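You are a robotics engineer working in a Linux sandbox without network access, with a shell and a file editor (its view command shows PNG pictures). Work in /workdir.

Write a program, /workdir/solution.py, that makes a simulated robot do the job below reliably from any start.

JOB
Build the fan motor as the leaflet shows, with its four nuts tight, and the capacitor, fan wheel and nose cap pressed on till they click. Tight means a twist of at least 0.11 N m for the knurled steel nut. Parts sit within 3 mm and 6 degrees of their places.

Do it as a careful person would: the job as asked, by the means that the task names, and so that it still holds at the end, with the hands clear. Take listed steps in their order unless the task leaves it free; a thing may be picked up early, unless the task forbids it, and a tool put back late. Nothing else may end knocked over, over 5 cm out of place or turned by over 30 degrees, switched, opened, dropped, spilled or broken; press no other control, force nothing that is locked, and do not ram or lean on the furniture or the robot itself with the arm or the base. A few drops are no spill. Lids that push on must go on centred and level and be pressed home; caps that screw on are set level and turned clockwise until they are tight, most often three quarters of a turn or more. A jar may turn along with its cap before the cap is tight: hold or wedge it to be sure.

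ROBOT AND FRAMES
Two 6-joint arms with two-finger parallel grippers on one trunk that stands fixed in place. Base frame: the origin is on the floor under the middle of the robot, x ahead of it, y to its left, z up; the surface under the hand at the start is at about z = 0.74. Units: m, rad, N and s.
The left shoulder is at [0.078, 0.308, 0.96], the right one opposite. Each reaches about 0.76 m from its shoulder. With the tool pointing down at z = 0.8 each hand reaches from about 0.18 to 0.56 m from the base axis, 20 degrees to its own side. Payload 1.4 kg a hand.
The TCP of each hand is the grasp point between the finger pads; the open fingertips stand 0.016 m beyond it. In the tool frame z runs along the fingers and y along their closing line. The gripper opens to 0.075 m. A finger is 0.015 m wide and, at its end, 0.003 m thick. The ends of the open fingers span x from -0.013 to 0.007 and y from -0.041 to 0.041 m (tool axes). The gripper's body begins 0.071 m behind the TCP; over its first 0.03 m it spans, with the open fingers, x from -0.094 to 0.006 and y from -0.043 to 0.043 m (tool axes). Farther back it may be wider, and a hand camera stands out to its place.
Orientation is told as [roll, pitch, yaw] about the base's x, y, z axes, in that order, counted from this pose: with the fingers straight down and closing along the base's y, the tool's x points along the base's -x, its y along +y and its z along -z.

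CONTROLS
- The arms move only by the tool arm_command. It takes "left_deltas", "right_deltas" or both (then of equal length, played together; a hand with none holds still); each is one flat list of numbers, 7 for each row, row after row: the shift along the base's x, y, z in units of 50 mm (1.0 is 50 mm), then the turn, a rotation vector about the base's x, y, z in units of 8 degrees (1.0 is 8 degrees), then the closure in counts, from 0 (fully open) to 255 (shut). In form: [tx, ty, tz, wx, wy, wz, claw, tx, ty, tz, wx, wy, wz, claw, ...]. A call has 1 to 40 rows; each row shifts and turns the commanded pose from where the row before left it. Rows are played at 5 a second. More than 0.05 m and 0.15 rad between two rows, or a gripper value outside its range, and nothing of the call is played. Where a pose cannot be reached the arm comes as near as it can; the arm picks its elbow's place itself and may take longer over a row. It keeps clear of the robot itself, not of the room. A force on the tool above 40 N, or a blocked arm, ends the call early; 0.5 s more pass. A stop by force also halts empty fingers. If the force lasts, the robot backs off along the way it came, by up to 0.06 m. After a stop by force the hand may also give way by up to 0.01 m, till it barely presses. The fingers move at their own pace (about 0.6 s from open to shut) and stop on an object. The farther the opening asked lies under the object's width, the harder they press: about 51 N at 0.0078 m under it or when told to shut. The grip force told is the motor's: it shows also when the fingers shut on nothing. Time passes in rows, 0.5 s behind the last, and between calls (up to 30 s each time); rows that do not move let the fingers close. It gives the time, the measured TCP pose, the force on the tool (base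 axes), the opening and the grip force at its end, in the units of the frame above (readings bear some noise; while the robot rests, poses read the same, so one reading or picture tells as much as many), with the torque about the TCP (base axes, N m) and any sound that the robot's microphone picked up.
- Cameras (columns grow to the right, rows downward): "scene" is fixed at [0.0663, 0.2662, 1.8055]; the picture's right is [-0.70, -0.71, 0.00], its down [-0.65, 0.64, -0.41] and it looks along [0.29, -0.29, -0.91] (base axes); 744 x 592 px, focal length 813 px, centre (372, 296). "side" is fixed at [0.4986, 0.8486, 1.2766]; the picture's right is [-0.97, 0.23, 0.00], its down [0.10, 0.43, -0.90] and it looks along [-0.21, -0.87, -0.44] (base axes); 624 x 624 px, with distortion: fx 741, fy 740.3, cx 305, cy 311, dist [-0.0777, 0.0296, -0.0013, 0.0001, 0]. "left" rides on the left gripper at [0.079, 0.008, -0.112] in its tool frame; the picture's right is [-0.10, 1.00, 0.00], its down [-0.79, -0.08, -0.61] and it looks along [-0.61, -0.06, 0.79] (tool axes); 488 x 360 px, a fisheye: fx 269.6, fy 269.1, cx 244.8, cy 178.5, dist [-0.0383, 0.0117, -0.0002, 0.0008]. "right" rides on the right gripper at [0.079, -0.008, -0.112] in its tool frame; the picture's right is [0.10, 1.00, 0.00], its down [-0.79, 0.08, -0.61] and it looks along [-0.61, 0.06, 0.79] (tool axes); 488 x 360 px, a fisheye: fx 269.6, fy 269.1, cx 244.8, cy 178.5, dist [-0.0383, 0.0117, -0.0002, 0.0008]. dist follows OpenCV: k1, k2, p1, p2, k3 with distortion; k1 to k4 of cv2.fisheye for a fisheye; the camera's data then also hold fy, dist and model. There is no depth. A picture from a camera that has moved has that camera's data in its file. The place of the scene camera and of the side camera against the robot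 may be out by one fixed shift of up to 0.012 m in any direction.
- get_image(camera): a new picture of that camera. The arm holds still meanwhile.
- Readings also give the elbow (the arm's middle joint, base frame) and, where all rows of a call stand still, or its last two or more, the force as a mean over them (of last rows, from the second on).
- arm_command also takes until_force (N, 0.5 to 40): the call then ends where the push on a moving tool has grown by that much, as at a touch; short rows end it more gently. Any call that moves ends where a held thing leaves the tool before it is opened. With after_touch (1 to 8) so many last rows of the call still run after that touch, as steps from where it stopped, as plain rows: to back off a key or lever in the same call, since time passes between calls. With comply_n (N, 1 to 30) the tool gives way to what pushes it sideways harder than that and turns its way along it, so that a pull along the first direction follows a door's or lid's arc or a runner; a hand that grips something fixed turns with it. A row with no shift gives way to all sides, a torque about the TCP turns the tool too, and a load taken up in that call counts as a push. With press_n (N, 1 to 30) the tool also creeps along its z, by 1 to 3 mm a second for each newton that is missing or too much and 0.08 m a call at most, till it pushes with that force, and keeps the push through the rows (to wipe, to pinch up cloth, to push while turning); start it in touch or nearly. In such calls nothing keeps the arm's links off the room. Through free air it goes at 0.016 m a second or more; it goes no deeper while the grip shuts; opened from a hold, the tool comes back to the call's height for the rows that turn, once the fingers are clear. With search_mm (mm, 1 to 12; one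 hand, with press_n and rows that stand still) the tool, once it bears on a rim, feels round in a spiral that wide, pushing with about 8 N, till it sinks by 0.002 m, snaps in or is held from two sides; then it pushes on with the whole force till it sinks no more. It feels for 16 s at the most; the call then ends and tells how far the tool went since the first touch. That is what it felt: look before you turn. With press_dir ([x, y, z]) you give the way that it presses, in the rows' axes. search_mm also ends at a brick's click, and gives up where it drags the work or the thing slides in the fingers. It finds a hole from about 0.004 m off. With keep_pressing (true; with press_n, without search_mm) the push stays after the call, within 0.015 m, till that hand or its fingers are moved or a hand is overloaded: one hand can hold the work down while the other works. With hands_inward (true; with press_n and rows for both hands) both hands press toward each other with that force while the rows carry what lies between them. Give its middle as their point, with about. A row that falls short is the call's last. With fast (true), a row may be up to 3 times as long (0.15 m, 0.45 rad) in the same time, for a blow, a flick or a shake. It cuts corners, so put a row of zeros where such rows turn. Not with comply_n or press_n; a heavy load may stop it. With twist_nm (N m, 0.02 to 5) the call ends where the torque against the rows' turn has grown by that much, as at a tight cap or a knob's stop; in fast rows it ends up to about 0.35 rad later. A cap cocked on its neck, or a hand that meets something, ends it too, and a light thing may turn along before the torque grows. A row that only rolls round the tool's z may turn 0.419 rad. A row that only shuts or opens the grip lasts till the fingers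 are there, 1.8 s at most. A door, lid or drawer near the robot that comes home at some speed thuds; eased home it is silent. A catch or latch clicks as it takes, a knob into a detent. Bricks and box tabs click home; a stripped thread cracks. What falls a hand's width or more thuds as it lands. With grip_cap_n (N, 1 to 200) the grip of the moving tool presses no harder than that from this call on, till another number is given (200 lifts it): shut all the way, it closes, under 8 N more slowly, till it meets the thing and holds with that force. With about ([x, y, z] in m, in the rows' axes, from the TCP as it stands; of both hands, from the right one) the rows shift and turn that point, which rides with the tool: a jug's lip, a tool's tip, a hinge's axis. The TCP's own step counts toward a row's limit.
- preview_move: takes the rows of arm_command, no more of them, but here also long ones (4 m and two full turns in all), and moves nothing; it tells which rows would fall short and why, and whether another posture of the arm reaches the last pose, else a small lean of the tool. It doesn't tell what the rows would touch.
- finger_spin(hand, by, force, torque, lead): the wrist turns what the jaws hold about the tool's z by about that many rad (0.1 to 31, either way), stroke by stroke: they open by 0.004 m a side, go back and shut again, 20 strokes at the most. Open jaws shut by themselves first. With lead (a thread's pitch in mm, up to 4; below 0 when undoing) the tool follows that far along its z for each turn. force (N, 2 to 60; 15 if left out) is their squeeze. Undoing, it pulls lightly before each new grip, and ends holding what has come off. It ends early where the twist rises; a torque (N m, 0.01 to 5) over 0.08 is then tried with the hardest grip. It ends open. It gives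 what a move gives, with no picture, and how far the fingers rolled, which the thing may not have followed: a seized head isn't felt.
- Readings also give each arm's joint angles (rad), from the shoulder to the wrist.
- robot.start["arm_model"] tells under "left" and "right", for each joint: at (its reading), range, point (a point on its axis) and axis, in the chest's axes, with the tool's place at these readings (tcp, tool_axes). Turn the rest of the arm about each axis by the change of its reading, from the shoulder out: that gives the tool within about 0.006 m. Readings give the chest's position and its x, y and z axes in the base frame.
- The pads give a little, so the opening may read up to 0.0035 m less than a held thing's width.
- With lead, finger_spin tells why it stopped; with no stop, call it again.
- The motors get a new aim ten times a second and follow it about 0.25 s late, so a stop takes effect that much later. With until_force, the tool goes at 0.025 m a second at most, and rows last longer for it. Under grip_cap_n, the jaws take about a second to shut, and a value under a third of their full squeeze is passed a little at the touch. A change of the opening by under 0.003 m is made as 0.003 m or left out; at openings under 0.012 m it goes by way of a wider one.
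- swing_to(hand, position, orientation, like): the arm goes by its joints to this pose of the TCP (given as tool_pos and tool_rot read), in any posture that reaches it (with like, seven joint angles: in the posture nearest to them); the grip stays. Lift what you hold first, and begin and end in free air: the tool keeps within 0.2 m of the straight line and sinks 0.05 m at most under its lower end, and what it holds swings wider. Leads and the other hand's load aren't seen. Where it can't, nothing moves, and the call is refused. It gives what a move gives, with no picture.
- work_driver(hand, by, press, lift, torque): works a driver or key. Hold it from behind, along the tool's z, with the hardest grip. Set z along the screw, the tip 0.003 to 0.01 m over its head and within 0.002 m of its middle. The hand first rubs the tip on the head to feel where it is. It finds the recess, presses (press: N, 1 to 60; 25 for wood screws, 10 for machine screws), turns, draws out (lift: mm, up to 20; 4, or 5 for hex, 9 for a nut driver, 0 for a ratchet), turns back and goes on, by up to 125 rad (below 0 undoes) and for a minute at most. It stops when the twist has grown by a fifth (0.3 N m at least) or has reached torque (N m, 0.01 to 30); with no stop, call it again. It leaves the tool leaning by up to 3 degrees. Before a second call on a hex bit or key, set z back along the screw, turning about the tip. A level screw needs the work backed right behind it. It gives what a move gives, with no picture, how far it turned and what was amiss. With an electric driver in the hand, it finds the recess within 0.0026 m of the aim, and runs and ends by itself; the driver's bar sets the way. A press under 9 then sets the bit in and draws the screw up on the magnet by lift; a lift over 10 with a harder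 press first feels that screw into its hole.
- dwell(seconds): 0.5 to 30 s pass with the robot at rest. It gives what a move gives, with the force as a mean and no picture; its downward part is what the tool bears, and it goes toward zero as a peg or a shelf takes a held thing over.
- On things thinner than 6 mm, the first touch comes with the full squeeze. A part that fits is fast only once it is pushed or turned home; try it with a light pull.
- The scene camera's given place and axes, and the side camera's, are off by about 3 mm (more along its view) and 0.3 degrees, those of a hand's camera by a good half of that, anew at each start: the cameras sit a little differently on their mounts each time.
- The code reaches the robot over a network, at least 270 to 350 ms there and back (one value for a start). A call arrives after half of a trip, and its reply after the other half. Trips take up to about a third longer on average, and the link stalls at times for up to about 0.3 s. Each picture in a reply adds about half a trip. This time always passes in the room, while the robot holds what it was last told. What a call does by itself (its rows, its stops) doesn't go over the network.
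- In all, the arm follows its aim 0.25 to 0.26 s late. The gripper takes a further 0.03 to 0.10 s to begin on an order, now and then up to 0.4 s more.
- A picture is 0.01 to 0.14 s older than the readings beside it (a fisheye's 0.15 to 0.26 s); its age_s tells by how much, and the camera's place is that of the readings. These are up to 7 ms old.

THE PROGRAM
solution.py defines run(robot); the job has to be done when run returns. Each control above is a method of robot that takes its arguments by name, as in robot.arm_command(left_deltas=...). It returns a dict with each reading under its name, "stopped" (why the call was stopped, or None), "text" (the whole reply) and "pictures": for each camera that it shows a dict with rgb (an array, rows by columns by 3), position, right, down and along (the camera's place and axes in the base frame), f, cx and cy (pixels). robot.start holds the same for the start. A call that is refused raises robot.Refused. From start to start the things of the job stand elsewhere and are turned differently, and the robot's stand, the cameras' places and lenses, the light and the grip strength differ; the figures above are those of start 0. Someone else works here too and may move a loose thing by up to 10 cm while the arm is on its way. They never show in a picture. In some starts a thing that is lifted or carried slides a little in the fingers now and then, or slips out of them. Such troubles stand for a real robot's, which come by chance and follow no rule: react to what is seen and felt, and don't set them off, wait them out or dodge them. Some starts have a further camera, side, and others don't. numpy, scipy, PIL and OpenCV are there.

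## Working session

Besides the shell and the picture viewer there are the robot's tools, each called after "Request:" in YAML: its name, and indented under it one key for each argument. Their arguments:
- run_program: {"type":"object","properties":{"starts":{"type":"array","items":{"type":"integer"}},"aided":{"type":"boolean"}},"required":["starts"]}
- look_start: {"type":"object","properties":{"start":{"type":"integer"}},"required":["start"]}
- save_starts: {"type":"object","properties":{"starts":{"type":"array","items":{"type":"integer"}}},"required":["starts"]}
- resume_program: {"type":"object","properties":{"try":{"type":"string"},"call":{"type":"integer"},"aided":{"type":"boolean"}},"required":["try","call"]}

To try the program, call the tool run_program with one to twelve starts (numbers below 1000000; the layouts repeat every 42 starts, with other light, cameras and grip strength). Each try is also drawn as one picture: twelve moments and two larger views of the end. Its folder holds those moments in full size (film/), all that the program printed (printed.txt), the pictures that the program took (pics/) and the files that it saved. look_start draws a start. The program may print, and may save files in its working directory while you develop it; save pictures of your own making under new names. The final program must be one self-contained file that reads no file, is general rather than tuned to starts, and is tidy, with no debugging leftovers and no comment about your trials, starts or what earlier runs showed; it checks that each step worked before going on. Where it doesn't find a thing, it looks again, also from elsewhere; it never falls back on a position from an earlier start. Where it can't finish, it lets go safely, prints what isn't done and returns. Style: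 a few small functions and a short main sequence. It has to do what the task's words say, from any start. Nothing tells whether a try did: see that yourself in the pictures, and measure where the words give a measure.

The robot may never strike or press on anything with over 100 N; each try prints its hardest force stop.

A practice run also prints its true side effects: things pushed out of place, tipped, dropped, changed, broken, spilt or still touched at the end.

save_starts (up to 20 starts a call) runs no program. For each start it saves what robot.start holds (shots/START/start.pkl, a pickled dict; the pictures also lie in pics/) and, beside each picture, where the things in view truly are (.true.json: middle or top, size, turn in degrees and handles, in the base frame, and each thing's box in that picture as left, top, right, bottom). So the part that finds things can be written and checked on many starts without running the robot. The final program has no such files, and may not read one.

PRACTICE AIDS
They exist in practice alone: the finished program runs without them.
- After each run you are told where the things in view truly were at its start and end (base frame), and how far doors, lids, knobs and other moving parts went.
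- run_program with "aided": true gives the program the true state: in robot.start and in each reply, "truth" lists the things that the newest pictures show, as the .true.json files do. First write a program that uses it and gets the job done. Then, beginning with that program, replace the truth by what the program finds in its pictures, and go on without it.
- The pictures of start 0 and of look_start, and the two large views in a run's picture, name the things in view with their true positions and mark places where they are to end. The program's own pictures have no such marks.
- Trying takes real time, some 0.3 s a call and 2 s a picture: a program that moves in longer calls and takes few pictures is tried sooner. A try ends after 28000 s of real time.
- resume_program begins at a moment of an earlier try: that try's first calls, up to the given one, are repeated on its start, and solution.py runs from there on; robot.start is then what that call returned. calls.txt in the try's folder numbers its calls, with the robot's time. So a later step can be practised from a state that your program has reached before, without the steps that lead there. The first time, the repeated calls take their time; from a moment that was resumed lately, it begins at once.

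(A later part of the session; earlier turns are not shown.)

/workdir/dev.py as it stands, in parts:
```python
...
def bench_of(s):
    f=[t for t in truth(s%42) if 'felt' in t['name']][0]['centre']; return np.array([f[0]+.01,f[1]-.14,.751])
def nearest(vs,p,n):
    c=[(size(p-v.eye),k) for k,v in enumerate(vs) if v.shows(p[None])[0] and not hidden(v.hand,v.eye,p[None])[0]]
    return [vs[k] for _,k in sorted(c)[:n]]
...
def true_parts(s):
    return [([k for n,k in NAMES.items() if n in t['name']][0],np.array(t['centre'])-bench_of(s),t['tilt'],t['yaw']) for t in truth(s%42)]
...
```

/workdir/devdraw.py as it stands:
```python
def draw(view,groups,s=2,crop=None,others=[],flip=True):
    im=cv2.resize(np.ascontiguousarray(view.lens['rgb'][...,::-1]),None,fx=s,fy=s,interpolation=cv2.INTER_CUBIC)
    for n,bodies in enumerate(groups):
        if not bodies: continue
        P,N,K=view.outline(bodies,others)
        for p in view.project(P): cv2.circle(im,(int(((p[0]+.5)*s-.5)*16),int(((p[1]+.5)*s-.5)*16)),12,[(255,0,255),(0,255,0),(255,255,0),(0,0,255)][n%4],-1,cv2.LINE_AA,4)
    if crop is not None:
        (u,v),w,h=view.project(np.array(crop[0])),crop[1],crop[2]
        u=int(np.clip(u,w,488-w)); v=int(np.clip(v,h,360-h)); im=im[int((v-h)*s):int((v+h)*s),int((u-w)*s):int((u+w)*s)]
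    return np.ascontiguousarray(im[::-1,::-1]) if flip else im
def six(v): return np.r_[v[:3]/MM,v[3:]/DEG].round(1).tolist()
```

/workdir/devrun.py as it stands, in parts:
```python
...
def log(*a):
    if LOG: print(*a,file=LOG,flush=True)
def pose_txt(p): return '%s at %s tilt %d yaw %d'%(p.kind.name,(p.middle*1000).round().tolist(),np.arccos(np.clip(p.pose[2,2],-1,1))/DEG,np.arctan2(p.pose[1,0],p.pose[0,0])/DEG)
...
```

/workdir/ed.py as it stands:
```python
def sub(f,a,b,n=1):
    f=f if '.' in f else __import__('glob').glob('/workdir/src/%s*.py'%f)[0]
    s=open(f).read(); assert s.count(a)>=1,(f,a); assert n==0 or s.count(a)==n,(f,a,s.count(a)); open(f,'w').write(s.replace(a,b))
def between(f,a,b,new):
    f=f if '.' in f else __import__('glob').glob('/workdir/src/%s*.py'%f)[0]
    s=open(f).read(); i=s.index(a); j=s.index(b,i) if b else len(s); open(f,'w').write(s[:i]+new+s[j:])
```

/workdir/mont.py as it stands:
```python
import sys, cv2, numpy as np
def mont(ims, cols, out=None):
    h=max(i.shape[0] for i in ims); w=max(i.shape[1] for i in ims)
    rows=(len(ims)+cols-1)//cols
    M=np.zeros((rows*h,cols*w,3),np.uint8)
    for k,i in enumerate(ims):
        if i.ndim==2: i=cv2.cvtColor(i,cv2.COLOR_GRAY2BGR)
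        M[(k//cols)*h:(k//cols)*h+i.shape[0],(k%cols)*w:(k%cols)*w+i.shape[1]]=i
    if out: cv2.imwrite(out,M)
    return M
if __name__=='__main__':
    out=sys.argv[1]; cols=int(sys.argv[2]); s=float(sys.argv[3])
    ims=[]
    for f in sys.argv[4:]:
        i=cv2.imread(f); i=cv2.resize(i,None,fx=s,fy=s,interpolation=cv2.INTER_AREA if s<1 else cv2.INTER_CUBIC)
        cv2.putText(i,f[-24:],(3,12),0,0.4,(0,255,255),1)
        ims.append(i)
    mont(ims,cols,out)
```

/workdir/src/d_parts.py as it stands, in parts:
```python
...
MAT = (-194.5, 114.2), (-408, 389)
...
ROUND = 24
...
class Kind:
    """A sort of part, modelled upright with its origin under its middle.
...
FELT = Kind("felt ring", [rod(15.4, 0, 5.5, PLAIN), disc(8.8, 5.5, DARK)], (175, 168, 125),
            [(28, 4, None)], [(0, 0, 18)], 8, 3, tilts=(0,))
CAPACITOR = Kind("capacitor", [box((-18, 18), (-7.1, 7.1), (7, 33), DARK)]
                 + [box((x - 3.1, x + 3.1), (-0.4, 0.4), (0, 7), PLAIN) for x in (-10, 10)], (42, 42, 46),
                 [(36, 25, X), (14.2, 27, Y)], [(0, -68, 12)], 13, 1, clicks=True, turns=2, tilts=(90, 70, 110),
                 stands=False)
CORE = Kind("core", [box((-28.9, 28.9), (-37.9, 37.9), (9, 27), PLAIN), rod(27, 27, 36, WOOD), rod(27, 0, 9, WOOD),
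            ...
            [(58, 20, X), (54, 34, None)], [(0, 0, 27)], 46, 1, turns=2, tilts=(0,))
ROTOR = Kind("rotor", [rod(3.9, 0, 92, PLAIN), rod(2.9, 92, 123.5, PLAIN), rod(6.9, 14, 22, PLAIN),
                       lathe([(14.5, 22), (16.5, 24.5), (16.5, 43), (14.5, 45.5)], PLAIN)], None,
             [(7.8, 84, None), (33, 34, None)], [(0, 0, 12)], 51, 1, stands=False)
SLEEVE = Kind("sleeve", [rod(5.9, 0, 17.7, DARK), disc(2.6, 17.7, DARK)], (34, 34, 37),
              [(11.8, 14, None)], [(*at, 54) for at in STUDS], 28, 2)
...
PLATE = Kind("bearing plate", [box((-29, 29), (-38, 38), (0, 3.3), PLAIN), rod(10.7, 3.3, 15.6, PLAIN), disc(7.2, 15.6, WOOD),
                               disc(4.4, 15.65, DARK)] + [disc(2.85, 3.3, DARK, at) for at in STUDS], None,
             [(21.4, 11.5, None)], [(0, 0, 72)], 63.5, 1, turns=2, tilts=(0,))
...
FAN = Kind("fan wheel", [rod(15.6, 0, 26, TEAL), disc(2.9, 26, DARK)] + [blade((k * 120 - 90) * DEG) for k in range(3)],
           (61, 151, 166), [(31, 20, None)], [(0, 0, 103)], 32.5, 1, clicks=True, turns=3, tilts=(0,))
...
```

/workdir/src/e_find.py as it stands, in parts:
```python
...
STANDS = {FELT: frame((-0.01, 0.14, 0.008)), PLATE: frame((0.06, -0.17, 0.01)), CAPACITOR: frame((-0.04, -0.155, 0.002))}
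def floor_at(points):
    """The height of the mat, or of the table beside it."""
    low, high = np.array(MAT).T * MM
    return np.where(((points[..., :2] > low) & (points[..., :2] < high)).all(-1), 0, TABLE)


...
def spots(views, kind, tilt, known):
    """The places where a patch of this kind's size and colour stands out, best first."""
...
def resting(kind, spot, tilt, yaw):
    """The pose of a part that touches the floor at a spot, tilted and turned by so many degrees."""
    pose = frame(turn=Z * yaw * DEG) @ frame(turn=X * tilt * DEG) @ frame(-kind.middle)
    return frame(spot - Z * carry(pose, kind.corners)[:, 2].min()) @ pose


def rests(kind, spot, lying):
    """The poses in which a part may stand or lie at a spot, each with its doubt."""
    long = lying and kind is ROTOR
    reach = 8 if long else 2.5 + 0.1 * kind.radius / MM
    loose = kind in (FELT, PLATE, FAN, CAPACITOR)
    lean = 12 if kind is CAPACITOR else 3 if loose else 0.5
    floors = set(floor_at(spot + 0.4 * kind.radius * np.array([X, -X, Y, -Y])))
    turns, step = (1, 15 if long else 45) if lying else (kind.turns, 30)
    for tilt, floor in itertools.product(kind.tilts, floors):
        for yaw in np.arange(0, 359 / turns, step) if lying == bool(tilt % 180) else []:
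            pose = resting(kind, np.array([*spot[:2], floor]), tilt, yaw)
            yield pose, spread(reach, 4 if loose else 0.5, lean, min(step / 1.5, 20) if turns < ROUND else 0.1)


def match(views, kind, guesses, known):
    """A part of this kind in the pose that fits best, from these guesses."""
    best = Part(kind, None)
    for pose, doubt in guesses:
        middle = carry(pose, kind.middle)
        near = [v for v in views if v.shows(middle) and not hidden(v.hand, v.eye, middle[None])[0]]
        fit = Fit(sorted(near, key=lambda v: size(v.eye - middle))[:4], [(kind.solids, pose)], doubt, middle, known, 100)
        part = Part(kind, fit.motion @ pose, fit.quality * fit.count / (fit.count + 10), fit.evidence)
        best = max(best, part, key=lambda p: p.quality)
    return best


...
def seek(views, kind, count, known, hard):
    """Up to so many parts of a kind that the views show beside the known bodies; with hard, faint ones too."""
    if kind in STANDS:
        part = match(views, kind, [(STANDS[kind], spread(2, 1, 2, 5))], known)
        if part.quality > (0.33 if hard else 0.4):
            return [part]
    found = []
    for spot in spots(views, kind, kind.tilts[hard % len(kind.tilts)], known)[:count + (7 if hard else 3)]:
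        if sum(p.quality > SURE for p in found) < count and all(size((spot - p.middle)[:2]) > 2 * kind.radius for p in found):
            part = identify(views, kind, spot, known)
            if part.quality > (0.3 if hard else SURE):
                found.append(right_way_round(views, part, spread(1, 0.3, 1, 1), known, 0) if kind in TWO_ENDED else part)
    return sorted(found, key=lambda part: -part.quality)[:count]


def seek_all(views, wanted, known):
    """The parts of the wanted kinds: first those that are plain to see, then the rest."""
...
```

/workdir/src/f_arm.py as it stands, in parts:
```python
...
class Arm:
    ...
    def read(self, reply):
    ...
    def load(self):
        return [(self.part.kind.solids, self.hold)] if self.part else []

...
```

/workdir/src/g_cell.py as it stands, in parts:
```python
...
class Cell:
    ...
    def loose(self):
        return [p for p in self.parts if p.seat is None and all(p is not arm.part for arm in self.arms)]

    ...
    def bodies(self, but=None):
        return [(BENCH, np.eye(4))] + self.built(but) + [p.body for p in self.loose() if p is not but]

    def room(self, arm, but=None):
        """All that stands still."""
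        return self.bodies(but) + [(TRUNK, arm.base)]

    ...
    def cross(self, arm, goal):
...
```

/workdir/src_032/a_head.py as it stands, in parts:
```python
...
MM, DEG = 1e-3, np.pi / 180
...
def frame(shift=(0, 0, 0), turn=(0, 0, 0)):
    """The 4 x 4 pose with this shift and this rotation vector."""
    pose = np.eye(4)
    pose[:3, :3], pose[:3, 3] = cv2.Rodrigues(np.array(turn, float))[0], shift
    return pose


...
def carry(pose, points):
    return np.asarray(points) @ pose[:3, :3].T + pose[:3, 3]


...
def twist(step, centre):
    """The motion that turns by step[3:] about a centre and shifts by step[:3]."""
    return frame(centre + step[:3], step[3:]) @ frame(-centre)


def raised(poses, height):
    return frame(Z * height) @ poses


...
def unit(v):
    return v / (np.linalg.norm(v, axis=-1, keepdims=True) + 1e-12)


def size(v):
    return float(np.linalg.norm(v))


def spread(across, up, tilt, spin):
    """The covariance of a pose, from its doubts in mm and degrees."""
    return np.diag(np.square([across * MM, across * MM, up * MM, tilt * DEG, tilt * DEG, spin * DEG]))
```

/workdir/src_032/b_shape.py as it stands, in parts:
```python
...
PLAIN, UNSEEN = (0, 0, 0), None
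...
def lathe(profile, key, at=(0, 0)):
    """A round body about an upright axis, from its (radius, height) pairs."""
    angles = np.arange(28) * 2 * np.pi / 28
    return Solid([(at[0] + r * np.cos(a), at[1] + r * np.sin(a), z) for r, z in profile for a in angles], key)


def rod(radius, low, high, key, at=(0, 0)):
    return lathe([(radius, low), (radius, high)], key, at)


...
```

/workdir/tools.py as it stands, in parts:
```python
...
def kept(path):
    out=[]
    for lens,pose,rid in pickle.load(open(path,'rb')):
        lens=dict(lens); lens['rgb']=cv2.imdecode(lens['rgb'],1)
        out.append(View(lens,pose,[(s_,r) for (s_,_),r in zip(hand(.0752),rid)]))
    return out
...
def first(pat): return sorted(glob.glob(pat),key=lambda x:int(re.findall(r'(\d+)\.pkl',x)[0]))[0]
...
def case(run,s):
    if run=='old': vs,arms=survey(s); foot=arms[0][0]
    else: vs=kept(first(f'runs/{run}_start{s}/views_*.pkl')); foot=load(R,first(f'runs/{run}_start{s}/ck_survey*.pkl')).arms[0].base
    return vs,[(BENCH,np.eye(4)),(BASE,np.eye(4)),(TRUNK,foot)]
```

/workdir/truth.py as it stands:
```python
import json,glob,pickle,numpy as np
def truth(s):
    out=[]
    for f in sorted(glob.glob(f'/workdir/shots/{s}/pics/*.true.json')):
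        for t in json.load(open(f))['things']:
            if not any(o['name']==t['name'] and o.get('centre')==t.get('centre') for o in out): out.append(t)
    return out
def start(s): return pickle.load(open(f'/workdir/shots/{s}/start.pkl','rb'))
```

```bash
cd /workdir && cat > t48.py <<'E'
exec(open('dev.py').read())
rows=[]
for s,ck in ((144,'ck_survey28'),(226,'ck_survey28'),(258,'ck_survey28')):
    cell=load(R,first(f'runs/033_start{s}/ck_survey*.pkl')); part=[p for p in cell.loose() if p.kind is CAPACITOR][0]
    vs=[v for f in sorted(glob.glob(f'runs/033_start{s}/views_*.pkl'),key=lambda x:int(re.findall(r'(\d+)\.pkl',x)[0]))[:3 if s==144 else 1] for v in kept(f)]
    p=[t for t in true_parts(s) if t[0] is CAPACITOR][0][1]
    ims=[cv2.resize(draw(v,[],4,(p,40,40)),(260,260)) for v in nearest(vs,p,6)]
    ims+= [np.zeros_like(ims[0])]*(6-len(ims)); rows.append(np.hstack(ims))
cv2.imwrite('v/a.png',np.vstack(rows))
E
python3 t48.py
```

```text
(no output)
```

View /workdir/v/a.png

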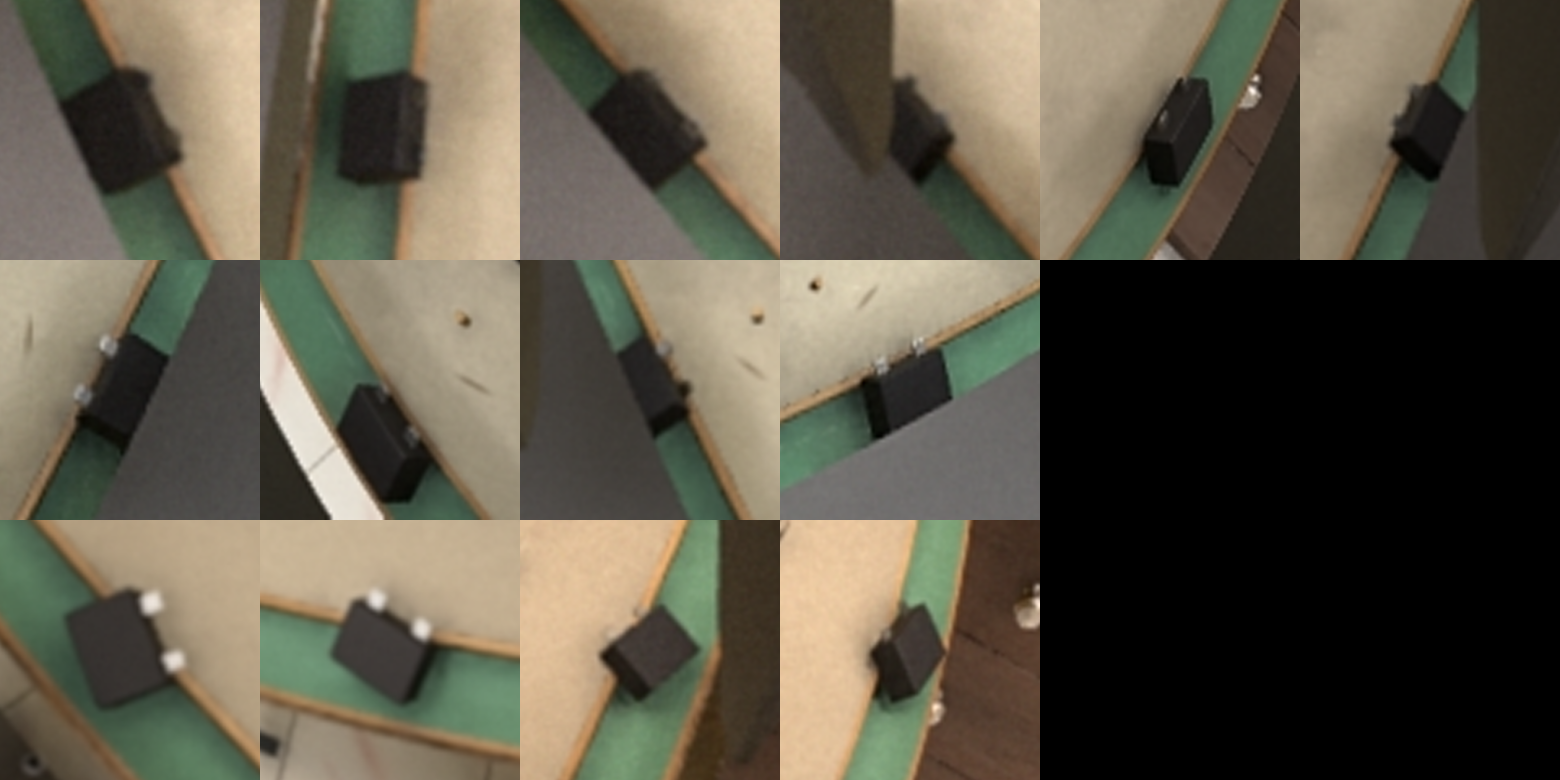

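```bash
cd /workdir && grep -h -A12 "===== 02ring" runs/03[23]_start*/log.txt | grep -E "MOVE|gap" | sed -E 's/ q \[[^]]*\]//g' | cut -c1-150; ls runs/033_start258/pics | grep png | tr '\n' ' '; sed -n 88,100p runs/033_start258/calls.txt; sed -n 205,216p runs/033_start258/calls.txt
```

```text
MOVE seat 11.1 felt ring at [-10.0, 140.0, 11.0] tilt 0 yaw 0 left head -135 lean -25 -> left head 44 lean -24 
  gap 28.0 force 5.1
MOVE seat 12.6 felt ring at [-10.0, 140.0, 10.0] tilt 0 yaw 0 right head -30 lean -20 -> right head -45 lean -20 
  gap 28.1 force 7.0
MOVE seat 13.4 felt ring at [-10.0, 140.0, 10.0] tilt 0 yaw 0 left head 0 lean 40 -> left head -45 lean 39 
  gap 28.1 force 7.7
MOVE seat 13.7 felt ring at [-10.0, 140.0, 10.0] tilt 0 yaw 0 left head 0 lean 40 -> left head -44 lean 39 
MOVE seat 13.4 felt ring at [-10.0, 140.0, 10.0] tilt 0 yaw 0 left head 0 lean 40 -> left head -44 lean 39 
  gap 28.2 force 7.3
MOVE seat 13.8 felt ring at [-10.0, 140.0, 10.0] tilt 1 yaw 0 left head -44 lean 40 -> left head -45 lean 39 
  gap 27.8 force 5.4
MOVE seat 11.9 felt ring at [-10.0, 140.0, 10.0] tilt 1 yaw 1 right head 136 lean -25 -> right head 135 lean -24 
  gap 28.0 force 5.4
MOVE seat 13.6 felt ring at [-10.0, 140.0, 10.0] tilt 0 yaw 0 left head -45 lean 40 -> left head -44 lean 39 
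  gap 27.8 force 5.4
MOVE seat 10.5 felt ring at [-10.0, 140.0, 10.0] tilt 0 yaw 0 right head -44 lean -25 -> right head -45 lean -25 
  gap 27.8 force 5.8
MOVE seat 11.0 felt ring at [-10.0, 140.0, 10.0] tilt 1 yaw 0 right head -45 lean -25 -> right head -45 lean -25 
  gap 27.7 force 6.5
MOVE seat 11.9 felt ring at [-10.0, 140.0, 10.0] tilt 0 yaw 0 left head -135 lean -25 -> left head -134 lean -24 
MOVE seat 13.6 felt ring at [-10.0, 140.0, 10.0] tilt 1 yaw 0 left head -45 lean 40 -> left head -44 lean 39 
  gap 27.7 force 5.2
000_left.png 000_right.png 000_scene.png 000_side.png 007_left.png 009_left.png 012_left.png 014_left.png 017_left.png 019_left.png 024_right.png 026_right.png 029_right.png 031_right.png 034_right.png 036_right.png 042_left.png 045_left.png 049_left.png 052_left.png 055_left.png 057_left.png 061_left.png 065_left.png 070_left.png 076_right.png 078_right.png 081_right.png 085_right.png 087_right.png 095_right.png 098_right.png 114_left.png 117_left.png 124_left.png 127_left.png 129_left.png 131_left.png 133_left.png 135_left.png 139_right.png 143_left.png 146_right.png 148_right.png 151_right.png 153_right.png 155_right.png 157_right.png 161_left.png 163_left.png 165_left.png 167_left.png 169_left.png 171_left.png 175_right.png 177_right.png 179_right.png 181_right.png 183_right.png 185_right.png 190_left.png 194_left.png 196_left.png 198_left.png 201_left.png 203_left.png 205_left.png 207_left.png 209_left.png 212_right.png 215_right.png 217_right.png 219_right.png 221_right.png 223_right.png 228_left.png 231_left.png 237_left.png 239_left.png 243_left.png 245_left.png 255_left.png 257_left.png 260_left.png 265_left.png 268_left.png 271_left.png 273_left.png 276_left.png 286_left.png 291_left.png 294_left.png 296_left.png 299_left.png 302_left.png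 304_left.png 306_left.png 322_left.png 326_left.png 88 272.2 s arm_command
89 277.3 s arm_command
90 284.6 s arm_command
91 284.8 s get_image
92 287.2 s arm_command
93 287.5 s get_image
94 289.4 s arm_command
95 291.0 s arm_command
96 292.5 s swing_to
97 293.8 s swing_to
98 294.8 s swing_to
99 301.1 s arm_command
100 301.4 s get_image
205 616.0 s get_image
206 647.4 s arm_command
207 652.0 s arm_command
208 652.2 s get_image
209 654.6 s arm_command
210 654.9 s get_image
211 656.8 s arm_command
212 658.8 s arm_command
213 659.8 s swing_to
214 660.7 s swing_to
215 661.8 s swing_to
216 663.2 s arm_command
```

```bash
cd /workdir && python3 - <<'E'
import cv2,numpy as np
ims=[cv2.resize(cv2.imread(f'runs/033_start258/pics/{n}_left.png')[::-1,::-1][20:300,110:380],None,fx=2,fy=2,interpolation=cv2.INTER_CUBIC) for n in ('117','245')]
ims.append(cv2.resize(cv2.imread(f'runs/033_start516/pics/'+sorted(x for x in __import__('os').listdir('runs/033_start516/pics') if x.endswith('left.png'))[-1])[::-1,::-1][20:300,110:380],None,fx=2,fy=2))
cv2.imwrite('v/a.png',np.hstack(ims[:2]))
E
grep -n "felt" runs/033_start258/*.txt | head; ls runs/033_start258
```

```text
runs/033_start258/log.txt:35:  found felt ring at [-10.0, 140.0, 10.0] tilt 0 yaw 0 q 0.63
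runs/033_start258/log.txt:151:MOVE seat 11.9 felt ring at [-10.0, 140.0, 10.0] tilt 0 yaw 0 left head -135 lean -25 q [-0.7, 0.7, 0.3, 0.5, 0.4, 1.6] -> left head -134 lean -24 q [-0.9, 1.1, -0.5, 1.1, 0.4, 1.4] 
runs/033_start258/log.txt:155:  refit felt ring q 0.71 n 90 [-0.0, 0.3, 0.0, -0.0, 0.0, -0.4]
runs/033_start258/log.txt:158:  refit felt ring q 0.72 n 101 [-0.1, -0.1, 0.0, -0.0, 0.0, -0.1]
runs/033_start258/log.txt:247:  found felt ring at [-15.0, 144.0, 10.0] tilt 1 yaw 0 q 0.46
runs/033_start258/log.txt:263:MOVE seat 15.9 felt ring at [-15.0, 144.0, 10.0] tilt 1 yaw 0 left head -14 lean 40 q [-0.5, 0.5, 0.8, -0.3, 0.1, -0.2] -> left head -44 lean 38 q [-0.7, 0.7, 0.3, -0.1, -0.1, 0.1] 
runs/033_start258/log.txt:267:  refit felt ring q 0.29 n 92 [-0.9, 0.8, -0.0, -0.0, -0.0, 0.2]
runs/033_start258/log.txt:268:TROUBLE the felt ring is not where it was call 159
runs/033_start258/log.txt:306:  found felt ring at [-15.0, 144.0, 11.0] tilt 3 yaw 0 q 0.49
runs/033_start258/log.txt:322:MOVE seat 16.4 felt ring at [-15.0, 144.0, 11.0] tilt 3 yaw 0 left head 0 lean 40 q [-0.5, 0.5, 0.7, -0.3, 0.3, -0.4] -> left head -44 lean 37 q [-0.7, 0.7, 0.3, -0.0, -0.1, 0.1] 
calls.txt
ck_00bush.pkl
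ck_01capacitor.pkl
ck_02ring.pkl
ck_03core.pkl
ck_04rotor.pkl
ck_fail.pkl
ck_survey129.pkl
ck_survey155.pkl
ck_survey190.pkl
ck_survey28.pkl
ck_trouble159.pkl
ck_trouble199.pkl
ck_trouble213.pkl
ck_trouble79.pkl
ck_trouble81.pkl
ck_trouble83.pkl
ck_trouble85.pkl
ck_trouble96.pkl
film
film.png
log.txt
pics
poses.pkl
printed.txt
s_00bush.jpg
s_01capacitor.jpg
s_02ring.jpg
s_03core.jpg
s_04rotor.jpg
solution.py
views_102.pkl
views_129.pkl
views_155.pkl
views_165.pkl
views_190.pkl
views_205.pkl
views_222.pkl
views_28.pkl
views_79.pkl
```

View /workdir/v/a.png

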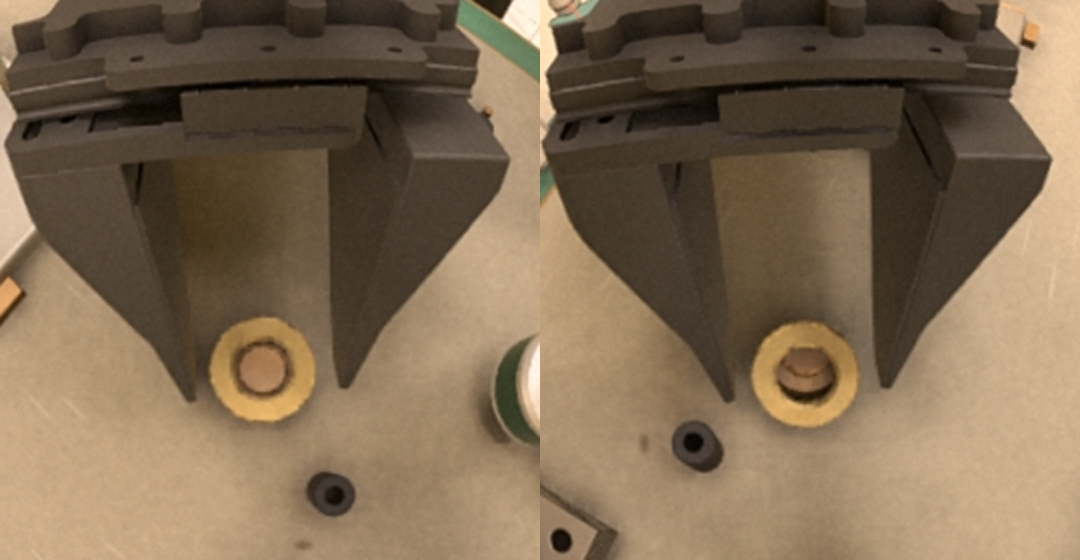

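```bash
cd /workdir && cat > solution.py <<'E'
import cv2, numpy as np
def run(robot):
    ims=[]
    def shot(t):
        im=robot.get_image(camera='left')['pictures']['left']['rgb'][::-1,::-1,::-1][150:290,170:320]
        im=cv2.resize(np.ascontiguousarray(im),None,fx=2,fy=2,interpolation=cv2.INTER_CUBIC); cv2.putText(im,t,(3,15),0,.5,(0,255,255),1); ims.append(im)
    shot('start')
    for w in (36,32.5,29.4,26.3):
        r=robot.arm_command(left_deltas=[0,0,0,0,0,0,round(255*(1-w/75.2))]*2)
        print(w,r['left_finger_gap'],r['left_grip_force'],r['stopped'],r['left_tool_pos']); shot(str(w))
    cv2.imwrite('m.png',np.hstack(ims))
E
```

```text
(no output)
```

Request:
resume_program:
  try: "runs/033_start258"
  call: 94

```text
start 258: the program ran to its end; ended at 297 s after 9 calls; force stops 0; side effects: fan felt is still touched; picture: runs/034_start258/film.png
truly, at the start (base frame, m): bronze bush middle [0.522, 0.063, 0.759], turned 116.0 degrees; oil felt ring middle [0.429, 0.13, 0.762], turned -90.0 degrees; wound motor core middle [0.484, 0.24, 0.769], turned -90.0 degrees; motor rotor middle [0.383, 0.201, 0.813], turned -90.0 degrees; red shaft collar middle [0.539, -0.025, 0.757], turned -148.0 degrees; black stud sleeve middle [0.546, 0.307, 0.76], turned -18.0 degrees; black stud sleeve middle [0.297, 0.017, 0.76], turned 37.0 degrees; black stud sleeve middle [0.311, 0.135, 0.76], turned 75.0 degrees; black stud sleeve middle [0.445, 0.169, 0.76], turned 5.0 degrees; bearing plate middle [0.499, -0.18, 0.769], turned -90.0 degrees; knurled steel nut middle [0.319, -0.161, 0.758], turned -45.0 degrees; knurled steel nut middle [0.266, -0.44, 0.747], turned 164.0 degrees; knurled steel nut middle [0.404, -0.302,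 0.758], turned -178.0 degrees; knurled steel nut middle [0.325, -0.415, 0.758], turned -122.0 degrees; black run capacitor middle [0.237, -0.14, 0.756], turned 180.0 degrees; teal fan wheel middle [0.428, -0.433, 0.762], turned -87.0 degrees
truly, at the end (base frame, m): bronze bush middle [0.439, -0.01, 0.769], turned 86.0 degrees; oil felt ring middle [0.429, 0.13, 0.762], turned -91.0 degrees; wound motor core middle [0.484, 0.24, 0.769], turned -90.0 degrees; motor rotor middle [0.383, 0.201, 0.813], turned -90.0 degrees; red shaft collar middle [0.539, -0.025, 0.757], turned -148.0 degrees; black stud sleeve middle [0.546, 0.307, 0.76], turned -18.0 degrees; black stud sleeve middle [0.297, 0.017, 0.76], turned 37.0 degrees; black stud sleeve middle [0.311, 0.135, 0.76], turned 75.0 degrees; black stud sleeve middle [0.445, 0.169, 0.76], turned 5.0 degrees; bearing plate middle [0.499, -0.18, 0.769], turned -90.0 degrees; knurled steel nut middle [0.319, -0.161, 0.758], turned -45.0 degrees; knurled steel nut middle [0.266, -0.44, 0.747], turned 164.0 degrees; knurled steel nut middle [0.404, -0.302, 0.758], turned -178.0 degrees; knurled steel nut middle [0.325, -0.415, 0.758], turned -122.0 degrees; black run capacitor middle [0.289, -0.071, 0.758], turned -1.0 degrees; teal fan wheel middle [0.428, -0.433, 0.762], turned -87.0 degrees
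36 0.0355 0.0 None [0.4272, 0.1299, 0.7709]
32.5 0.0326 0.0 None [0.428, 0.1294, 0.7712]
29.4 0.0297 1.0 None [0.4281, 0.1286, 0.7717]
26.3 0.0263 12.8 stopped in row 2 (left hand): the held thing left the tool; the commanded pose is now the measured one [0.428, 0.129, 0.7711]
```

View /workdir/runs/034_start258/m.png

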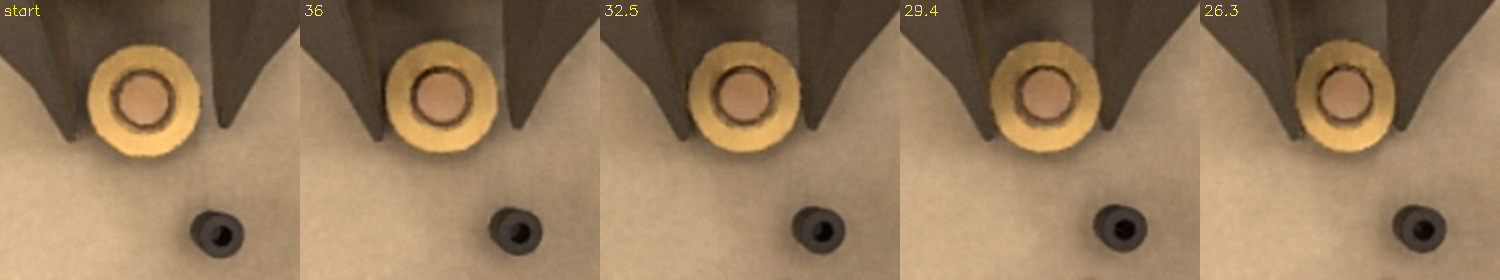

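```bash
cd /workdir && cat > st1.py <<'E'
import glob,re,sys,collections,numpy as np
D=collections.defaultdict(list); L=collections.defaultdict(list); S=collections.defaultdict(list)
for f in sorted(x for r in sys.argv[1:] for x in glob.glob(f'runs/{r}_start*/log.txt')):
    k='?'
    for l in open(f):
        if l.startswith('====='): k=l.split()[1][2:]
        m=re.match(r'  watch firm ([\d.]+) n (\d+).*slid ([\d.]+)',l)
        if m: D[k].append((float(m[1]),float(m[3]),int(m[2]),f.split('/')[1]))
        m=re.match(r'   settle .* lead \[(.*)\]',l)
        if m: L[k].append(np.abs(np.array(m[1].split(),float)))
        m=re.match(r'  seated q ([\d.]+)',l)
        if m: S[k].append(float(m[1]))
for k,v in D.items():
    q=np.array([max(a,b) for a,b,_,_ in v]); print(k,len(v),'q',np.percentile(q,[0,5,25,50,90]).round(2),'n',np.percentile([x[2] for x in v],[0,50]),'lead95',np.percentile(L[k],95,axis=0).round(1),collections.Counter(x[3] for x in v if max(x[:2])<.33), 'seated',np.percentile(S[k] or [0],[0,50]))
E
python3 st1.py 032 033
```

```text
bush 62 q [0.41 0.56 0.6  0.64 0.74] n [16.  30.5] lead95 [0.1 0.4 0.6 0.6 0.5 0.4] Counter() seated [0.51  0.555]
capacitor 72 q [0.4  0.46 0.54 0.63 0.78] n [46. 53.] lead95 [0.1 0.3 0.4 0.6 0.4 0.2] Counter() seated [0.78 0.84]
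ring 55 q [0.33 0.4  0.46 0.49 0.58] n [46. 81.] lead95 [0.1 0.4 0.6 0.4 0.4 0.3] Counter() seated [0.61 0.66]
core 56 q [0.55 0.57 0.63 0.66 0.7 ] n [277. 325.] lead95 [0.1 0.7 0.5 1.4 1.4 0.4] Counter() seated [0.58 0.63]
rotor 37 q [0.16 0.22 0.43 0.49 0.55] n [ 58. 121.] lead95 [0.1 0.8 0.9 4.1 1.  0.3] Counter({'033_start226': 8}) seated [0.54 0.64]Traceback (most recent call last):
  File "/workdir/st1.py", line 14, in <module>
    q=np.array([max(a,b) for a,b,_,_ in v]); print(k,len(v),'q',np.percentile(q,[0,5,25,50,90]).round(2),'n',np.percentile([x[2] for x in v],[0,50]),'lead95',np.percentile(L[k],95,axis=0).round(1),collections.Counter(x[3] for x in v if max(x[:2])<.33), 'seated',np.percentile(S[k] or [0],[0,50]))
                                                                                                                                                              ~~~~~~~~~~~~~^^^^^^^^^^^^^^^^
    return _quantile_unchecked(
        a, q, axis, out, overwrite_input, method, keepdims, weights)
    return _ureduce(a,
                    func=_quantile_ureduce_func,
    ...<5 lines>...
                    overwrite_input=overwrite_input,
                    method=method)
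    r = func(a, **kwargs)
    result = _quantile(arr,
                       quantiles=q,
    ...<2 lines>...
                       out=out,
                       weights=wgt)
    slices_having_nans = np.isnan(arr[-1, ...])
                                  ~~~^^^^^^^^^
IndexError: index -1 is out of bounds for axis 0 with size 0
```

```bash
cd /workdir && sed -i 's/np.percentile(L\[k\],95,axis=0)/np.percentile(L[k] or [[0]],95,axis=0)/' st1.py && python3 st1.py 032 033 | tail -5
```

```text
rotor 37 q [0.16 0.22 0.43 0.49 0.55] n [ 58. 121.] lead95 [0.1 0.8 0.9 4.1 1.  0.3] Counter({'033_start226': 8}) seated [0.54 0.64]
collar 16 q [0.03 0.1  0.36 0.5  0.58] n [ 6. 32.] lead95 [0.] Counter({'032_start0': 1, '032_start3': 1, '032_start4': 1}) seated [0.18  0.295]
sleeve 68 q [0.19 0.24 0.44 0.52 0.64] n [ 9.  27.5] lead95 [0.] Counter({'032_start0': 2, '032_start2': 2, '032_start4': 2, '032_start3': 1}) seated [0.24  0.425]
plate 20 q [0.47 0.48 0.56 0.6  0.65] n [245. 276.] lead95 [0.] Counter() seated [0.4   0.445]
nut 42 q [0.43 0.45 0.52 0.59 0.7 ] n [36. 40.] lead95 [0.] Counter() seated [0.35 0.49]
```

```bash
cd /workdir && cat > t49.py <<'E'
exec(open('dev.py').read())
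cell=load(R,'runs/033_start226/ck_trouble199.pkl'); vs=kept('runs/033_start226/views_199.pkl')
cell.parts=[p for p in cell.parts if p.kind is not ROTOR]
known=cell.room(cell.arms[0])
print((spots(vs,ROTOR,90,known)[:8]*1000).round().tolist())
c=np.array([.251,-.052,.768])-bench_of(226)
G=[]
for y in (135,-45):
    q=frame(c)@frame(turn=Z*y*DEG)@frame(turn=X*90*DEG)@frame(-Z*.0617); G.append((q,spread(2,.5,.5,3)))
p=match(vs,ROTOR,G,known); print(pose_txt(p),p.quality)
ims=[cv2.resize(draw(v,[[p.body]],4,(carry(p.pose,Z*.055),90,90)),(720,720)) for v in vs]
cv2.imwrite('v/a.png',np.hstack(ims))
E
python3 t49.py
```

```text
[[-168.0, -20.0, 17.0], [-154.0, 184.0, 17.0], [-228.0, -6.0, 6.0], [-210.0, 94.0, 6.0], [30.0, -246.0, 17.0], [-204.0, 166.0, 6.0], [-168.0, 108.0, 17.0], [-106.0, -72.0, 17.0]]
rotor at [-158.0, -12.0, 17.0] tilt 89 yaw 133 0.32383419795962826
```

View /workdir/v/a.png

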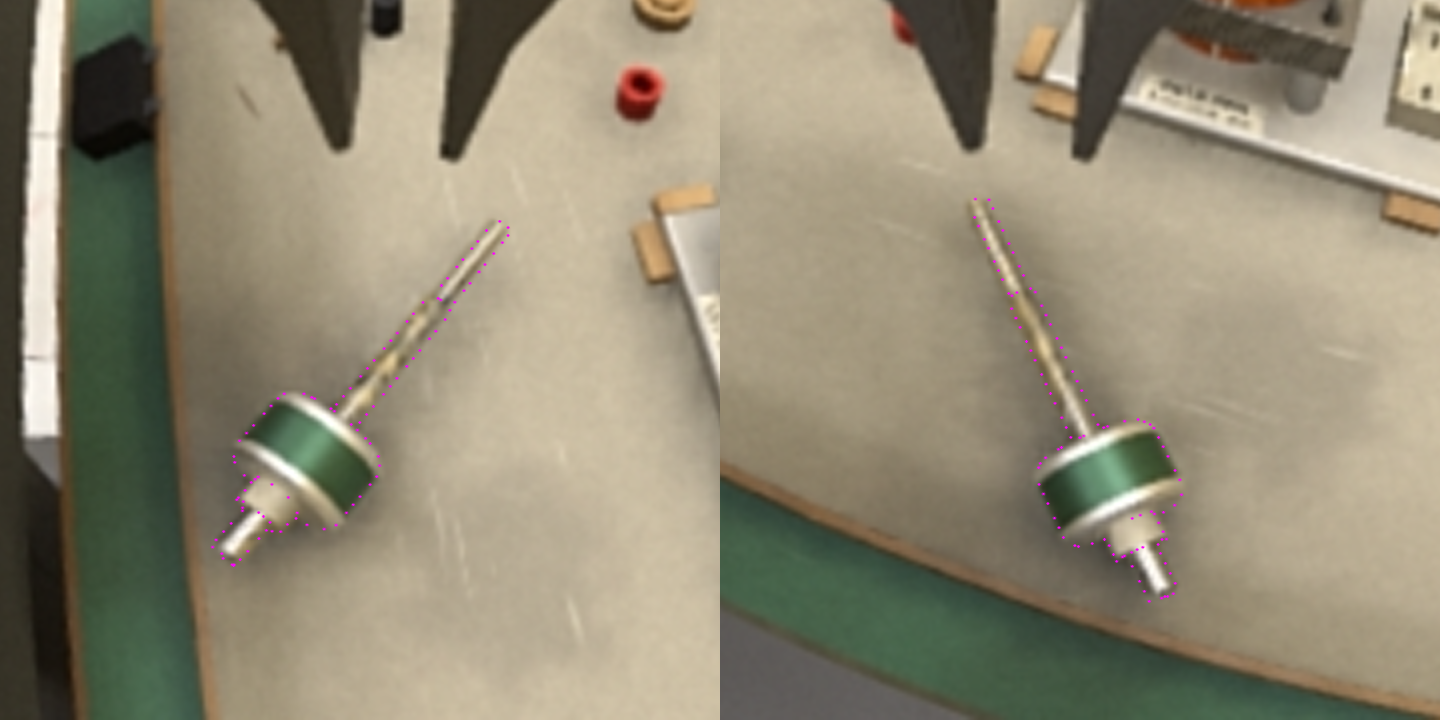

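```bash
cd /workdir && cat > t49.py <<'E'
exec(open('dev.py').read())
cell=load(R,'runs/033_start226/ck_trouble199.pkl'); vs=kept('runs/033_start226/views_199.pkl')
cell.parts=[p for p in cell.parts if p.kind is not ROTOR]
known=cell.room(cell.arms[0])
c=np.array([.251,-.052,.768])-bench_of(226)
q=frame(c)@frame(turn=Z*135*DEG)@frame(turn=X*90*DEG)@frame(-Z*.0617)
p=match(vs,ROTOR,[(q,spread(2,.5,.5,3))],known)
C=[(vs,p.pose,known)]
for s in (144,516,258):
    f=first(f'runs/033_start{s}/ck_survey*.pkl'); cell=load(R,f); part=[p for p in cell.parts if p.kind is ROTOR][0]
    C.append((kept(first(f'runs/033_start{s}/views_*.pkl')),part.pose,cell.bodies(but=part)))
def Q(a=27,b=40.5,lo=22,hi=45.5,r=6.9,z=14,ch=2.5,rr=14.5,band=True):
    ROTOR.solids=[rod(3.9, 0, 92, PLAIN), rod(2.9, 92, 123.5, PLAIN), rod(r, z, lo, PLAIN), lathe([(rr, lo), (16.5, lo+ch), (16.5, hi-ch), (rr, hi)], PLAIN)]+[rod(16.55,a,b,PLAIN)]*band
    return [round(match(vs,ROTOR,[(pose,spread(.5,.3,.3,.5))],kn).quality,3) for vs,pose,kn in C]
print('none',Q(band=False))
for a in (25.5,26.5,27.5,28.5): print('a',a,Q(a=a))
for b in (39.5,40.5,41.5,42.5): print('b',b,Q(b=b))
for lo in (21,23,24): print('lo',lo,Q(lo=lo))
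for hi in (44,45,46): print('hi',hi,Q(hi=hi))
for r in (6,6.5): print('r',r,Q(r=r))
for z in (13,15): print('z',z,Q(z=z))
for ch,rr in ((1,15.5),(.3,16.2)): print('ch',ch,Q(ch=ch,rr=rr))
E
python3 t49.py
```

```text
none [0.322, 0.415, 0.554, 0.493]
a 25.5 [0.351, 0.436, 0.563, 0.509]
a 26.5 [0.41, 0.488, 0.566, 0.511]
a 27.5 [0.414, 0.473, 0.562, 0.498]
a 28.5 [0.357, 0.428, 0.542, 0.471]
b 39.5 [0.387, 0.477, 0.549, 0.497]
b 40.5 [0.419, 0.48, 0.563, 0.502]
b 41.5 [0.377, 0.45, 0.573, 0.501]
b 42.5 [0.362, 0.455, 0.561, 0.486]
lo 21 [0.398, 0.477, 0.566, 0.492]
lo 23 [0.421, 0.481, 0.585, 0.51]
lo 24 [0.399, 0.466, 0.593, 0.517]
hi 44 [0.462, 0.466, 0.571, 0.514]
hi 45 [0.45, 0.489, 0.575, 0.51]
hi 46 [0.407, 0.488, 0.569, 0.489]
r 6 [0.435, 0.483, 0.576, 0.504]
r 6.5 [0.434, 0.498, 0.577, 0.505]
z 13 [0.407, 0.483, 0.58, 0.495]
z 15 [0.424, 0.483, 0.576, 0.512]
ch 1 [0.412, 0.476, 0.551, 0.449]
ch 0.3 [0.399, 0.464, 0.543, 0.439]
```

```bash
cd /workdir && python3 - <<'E'
from ed import *
between('d_parts','ROTOR = Kind','SLEEVE = Kind','''ROTOR = Kind("rotor", [rod(3.9, 0, 92, PLAIN), rod(2.9, 92, 123.5, PLAIN), rod(6.4, 14, 23, PLAIN), rod(16.55, 27, 40.7, PLAIN),
                       lathe([(14.5, 23), (16.5, 25.5), (16.5, 42.2), (14.5, 44.7)], PLAIN)], None,
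             [(7.8, 84, None), (33, 34, None)], [(0, 0, 12)], 51, 1, stands=False)
''')
sub('d_parts','''turns=2, tilts=(90, 70, 110),
                 stands=False)''','''turns=2, tilts=(90,), stands=False)''')
between('e_find','def rests(kind','def match(','''def tipped(kind, pose):
    """The pose into which a lying part sinks; beyond the mat's edge it tips over onto the table."""
    middle, points = carry(pose, kind.middle), np.vstack([solid.edges[:, 0] for solid in kind.solids])
    outward = unit(np.r_[middle[:2] - np.clip(middle[:2], *np.array(MAT).T * MM), 0])
    poses = [twist(np.r_[0, 0, 0, angle * np.cross(Z, outward)], middle) @ pose for angle in np.arange(0, 45, 2) * DEG]
    lifts = [(floor_at(at) - at[:, 2]).max() for at in (carry(pose, points) for pose in poses)]
    return raised(poses[np.argmin(lifts)], min(lifts))


def rests(kind, spot, lying):
    """The poses in which a part may stand or lie at a spot, each with its doubt."""
    long = lying and kind is ROTOR
    reach = 8 if long else 2.5 + 0.1 * kind.radius / MM
    floors = set(floor_at(spot + 0.4 * kind.radius * np.array([X, -X, Y, -Y])))
    turns, step = (1, 15 if long else 45) if lying else (kind.turns, 30)
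    spin = min(step / 1.5, 20) if turns < ROUND else 0.1
    for tilt, floor in itertools.product(kind.tilts, floors):
        for yaw in np.arange(0, 359 / turns, step) if lying == bool(tilt % 180) else []:
            pose = resting(kind, np.array([*spot[:2], floor]), tilt, yaw)
            if kind is CAPACITOR and floor < 0:
                yield tipped(kind, pose), spread(reach, 2, 6, spin)
            elif kind in (FELT, PLATE, FAN):  # these may lie on their stands, or half on them
                yield from ((pose, spread(reach, 4, lean, spin)) for lean in (3, 12))
            else:
                yield pose, spread(reach, 0.5, 0.5, spin)


''')
sub('e_find','''        part = match(views, kind, [(STANDS[kind], spread(2, 1, 2, 5))], known)
        if part.quality > (0.33 if hard else 0.4):
            return [part]
''','''        part = match(views, kind, [(STANDS[kind], spread(2, 1, 2, 5))], known)
        if part.quality > (0.33 if hard else 0.4) and size((part.pose - STANDS[kind])[:2, 3]) < 3 * MM:
            return [part]
''')
E
cat > t50.py <<'E'
exec(open('dev.py').read())
log=print
def go(run,s,n,kind):
    vs=kept(f'runs/{run}_start{s}/views_{n}.pkl'); f=glob.glob(f'runs/{run}_start{s}/ck_*[a-z]{n}.pkl') or [first(f'runs/{run}_start{s}/ck_survey*.pkl')]
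    cell=load(R,f[0]); cell.parts=[p for p in cell.parts if p.kind is not kind]
    t=time.time(); P=seek_all(vs,[kind],cell.room(cell.arms[0]))
    print(s,n,[(pose_txt(p),'%.2f'%p.quality,'roll %.2f low %.1f'%(p.pose[2,0],carry(p.pose,kind.corners)[:,2].min()*1000)) for p in P],'%.0fs'%(time.time()-t),flush=True)
if sys.argv[1]=='0':
  for n in (102,129,155,165,190,205,222): go('033',258,n,FELT)
  go('033',226,199,ROTOR); go('033',144,28,ROTOR)
else:
  for s in (144,226,258):
    for f in sorted(glob.glob(f'runs/033_start{s}/views_*.pkl'),key=lambda x:int(re.findall(r'(\d+)\.pkl',x)[0]))[:1 if s==226 else 2]: go('033',s,int(re.findall(r'(\d+)\.pkl',f)[0]),CAPACITOR)
  for s in (48,58,60,70,78):
    vs,known=case('old',s); P=seek_all(vs,[CAPACITOR],known); print(s,[(pose_txt(p),'%.2f'%p.quality) for p in P],[(t[1]*1000).round().tolist()+[t[2]] for t in true_parts(s) if t[0] is CAPACITOR],flush=True)
E
python3 t50.py 0 > a.txt 2>&1 & python3 t50.py 1 > b.txt 2>&1; wait; cat a.txt b.txt
```

```text
258 102 [] 1s
258 129 [] 4s
258 155 [] 4s
258 165 [] 1s
258 190 [] 3s
258 205 [] 1s
258 222 [('felt ring at [-14.0, 148.0, 7.0] tilt 18 yaw 1', '0.63', 'roll 0.17 low -0.6')] 0s
226 199 [('rotor at [-158.0, -12.0, 16.0] tilt 90 yaw 135', '0.46', 'roll 0.00 low -0.1')] 3s
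144 28 [('rotor at [1.0, 216.0, 17.0] tilt 89 yaw 61', '0.48', 'roll 0.00 low 0.0')] 7s
  ends capacitor 0.58 47.0 | 0.42 42.1
144 28 [('capacitor at [-203.0, -5.0, 2.0] tilt 54 yaw 90', '0.58', 'roll 0.01 low -11.3')] 2s
  ends capacitor 0.53 26.3 | 0.36 19.5
144 63 [('capacitor at [-203.0, -5.0, 2.0] tilt 49 yaw 90', '0.53', 'roll 0.03 low -12.8')] 1s
  ends capacitor 0.53 29.0 | 0.40 33.3
  ends capacitor 0.53 16.7 | 0.50 14.6
226 28 [('capacitor at [-209.0, -336.0, -3.0] tilt 89 yaw 89', '0.53', 'roll -0.04 low -11.5')] 3s
  ends capacitor 0.54 69.6 | 0.44 44.1
258 28 [('capacitor at [-204.0, -129.0, 4.0] tilt 111 yaw -109', '0.54', 'roll -0.18 low -11.0')] 2s
  ends capacitor 0.56 45.7 | 0.49 36.6
258 79 [('capacitor at [-151.0, -59.0, 7.0] tilt 89 yaw -135', '0.55', 'roll -0.00 low -0.3')] 0s
  ends capacitor 0.49 61.8 | 0.39 35.4
48 [('capacitor at [-204.0, -129.0, 3.0] tilt 111 yaw -109', '0.49')] [[-202.0, -130.0, 5.0, 113]]
  ends capacitor 0.47 18.2 | 0.36 19.4
58 [('capacitor at [-208.0, 129.0, 2.0] tilt 115 yaw 91', '0.36')] [[-206.0, 128.0, 3.0, 116]]
  ends capacitor 0.55 56.4 | 0.44 51.1
60 [('capacitor at [-203.0, -5.0, 3.0] tilt 49 yaw 89', '0.56')] [[-201.0, -5.0, 5.0, 127]]
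  ends capacitor 0.39 29.0 | 0.36 17.8
70 [('capacitor at [-208.0, -73.0, -4.0] tilt 92 yaw 91', '0.38')] [[-211.0, -72.0, 0.0, 64]]
  ends capacitor 0.40 39.9 | 0.36 25.7
78 [('capacitor at [-207.0, -56.0, 1.0] tilt 107 yaw -88', '0.39')] [[-204.0, -56.0, 4.0, 119]]
```

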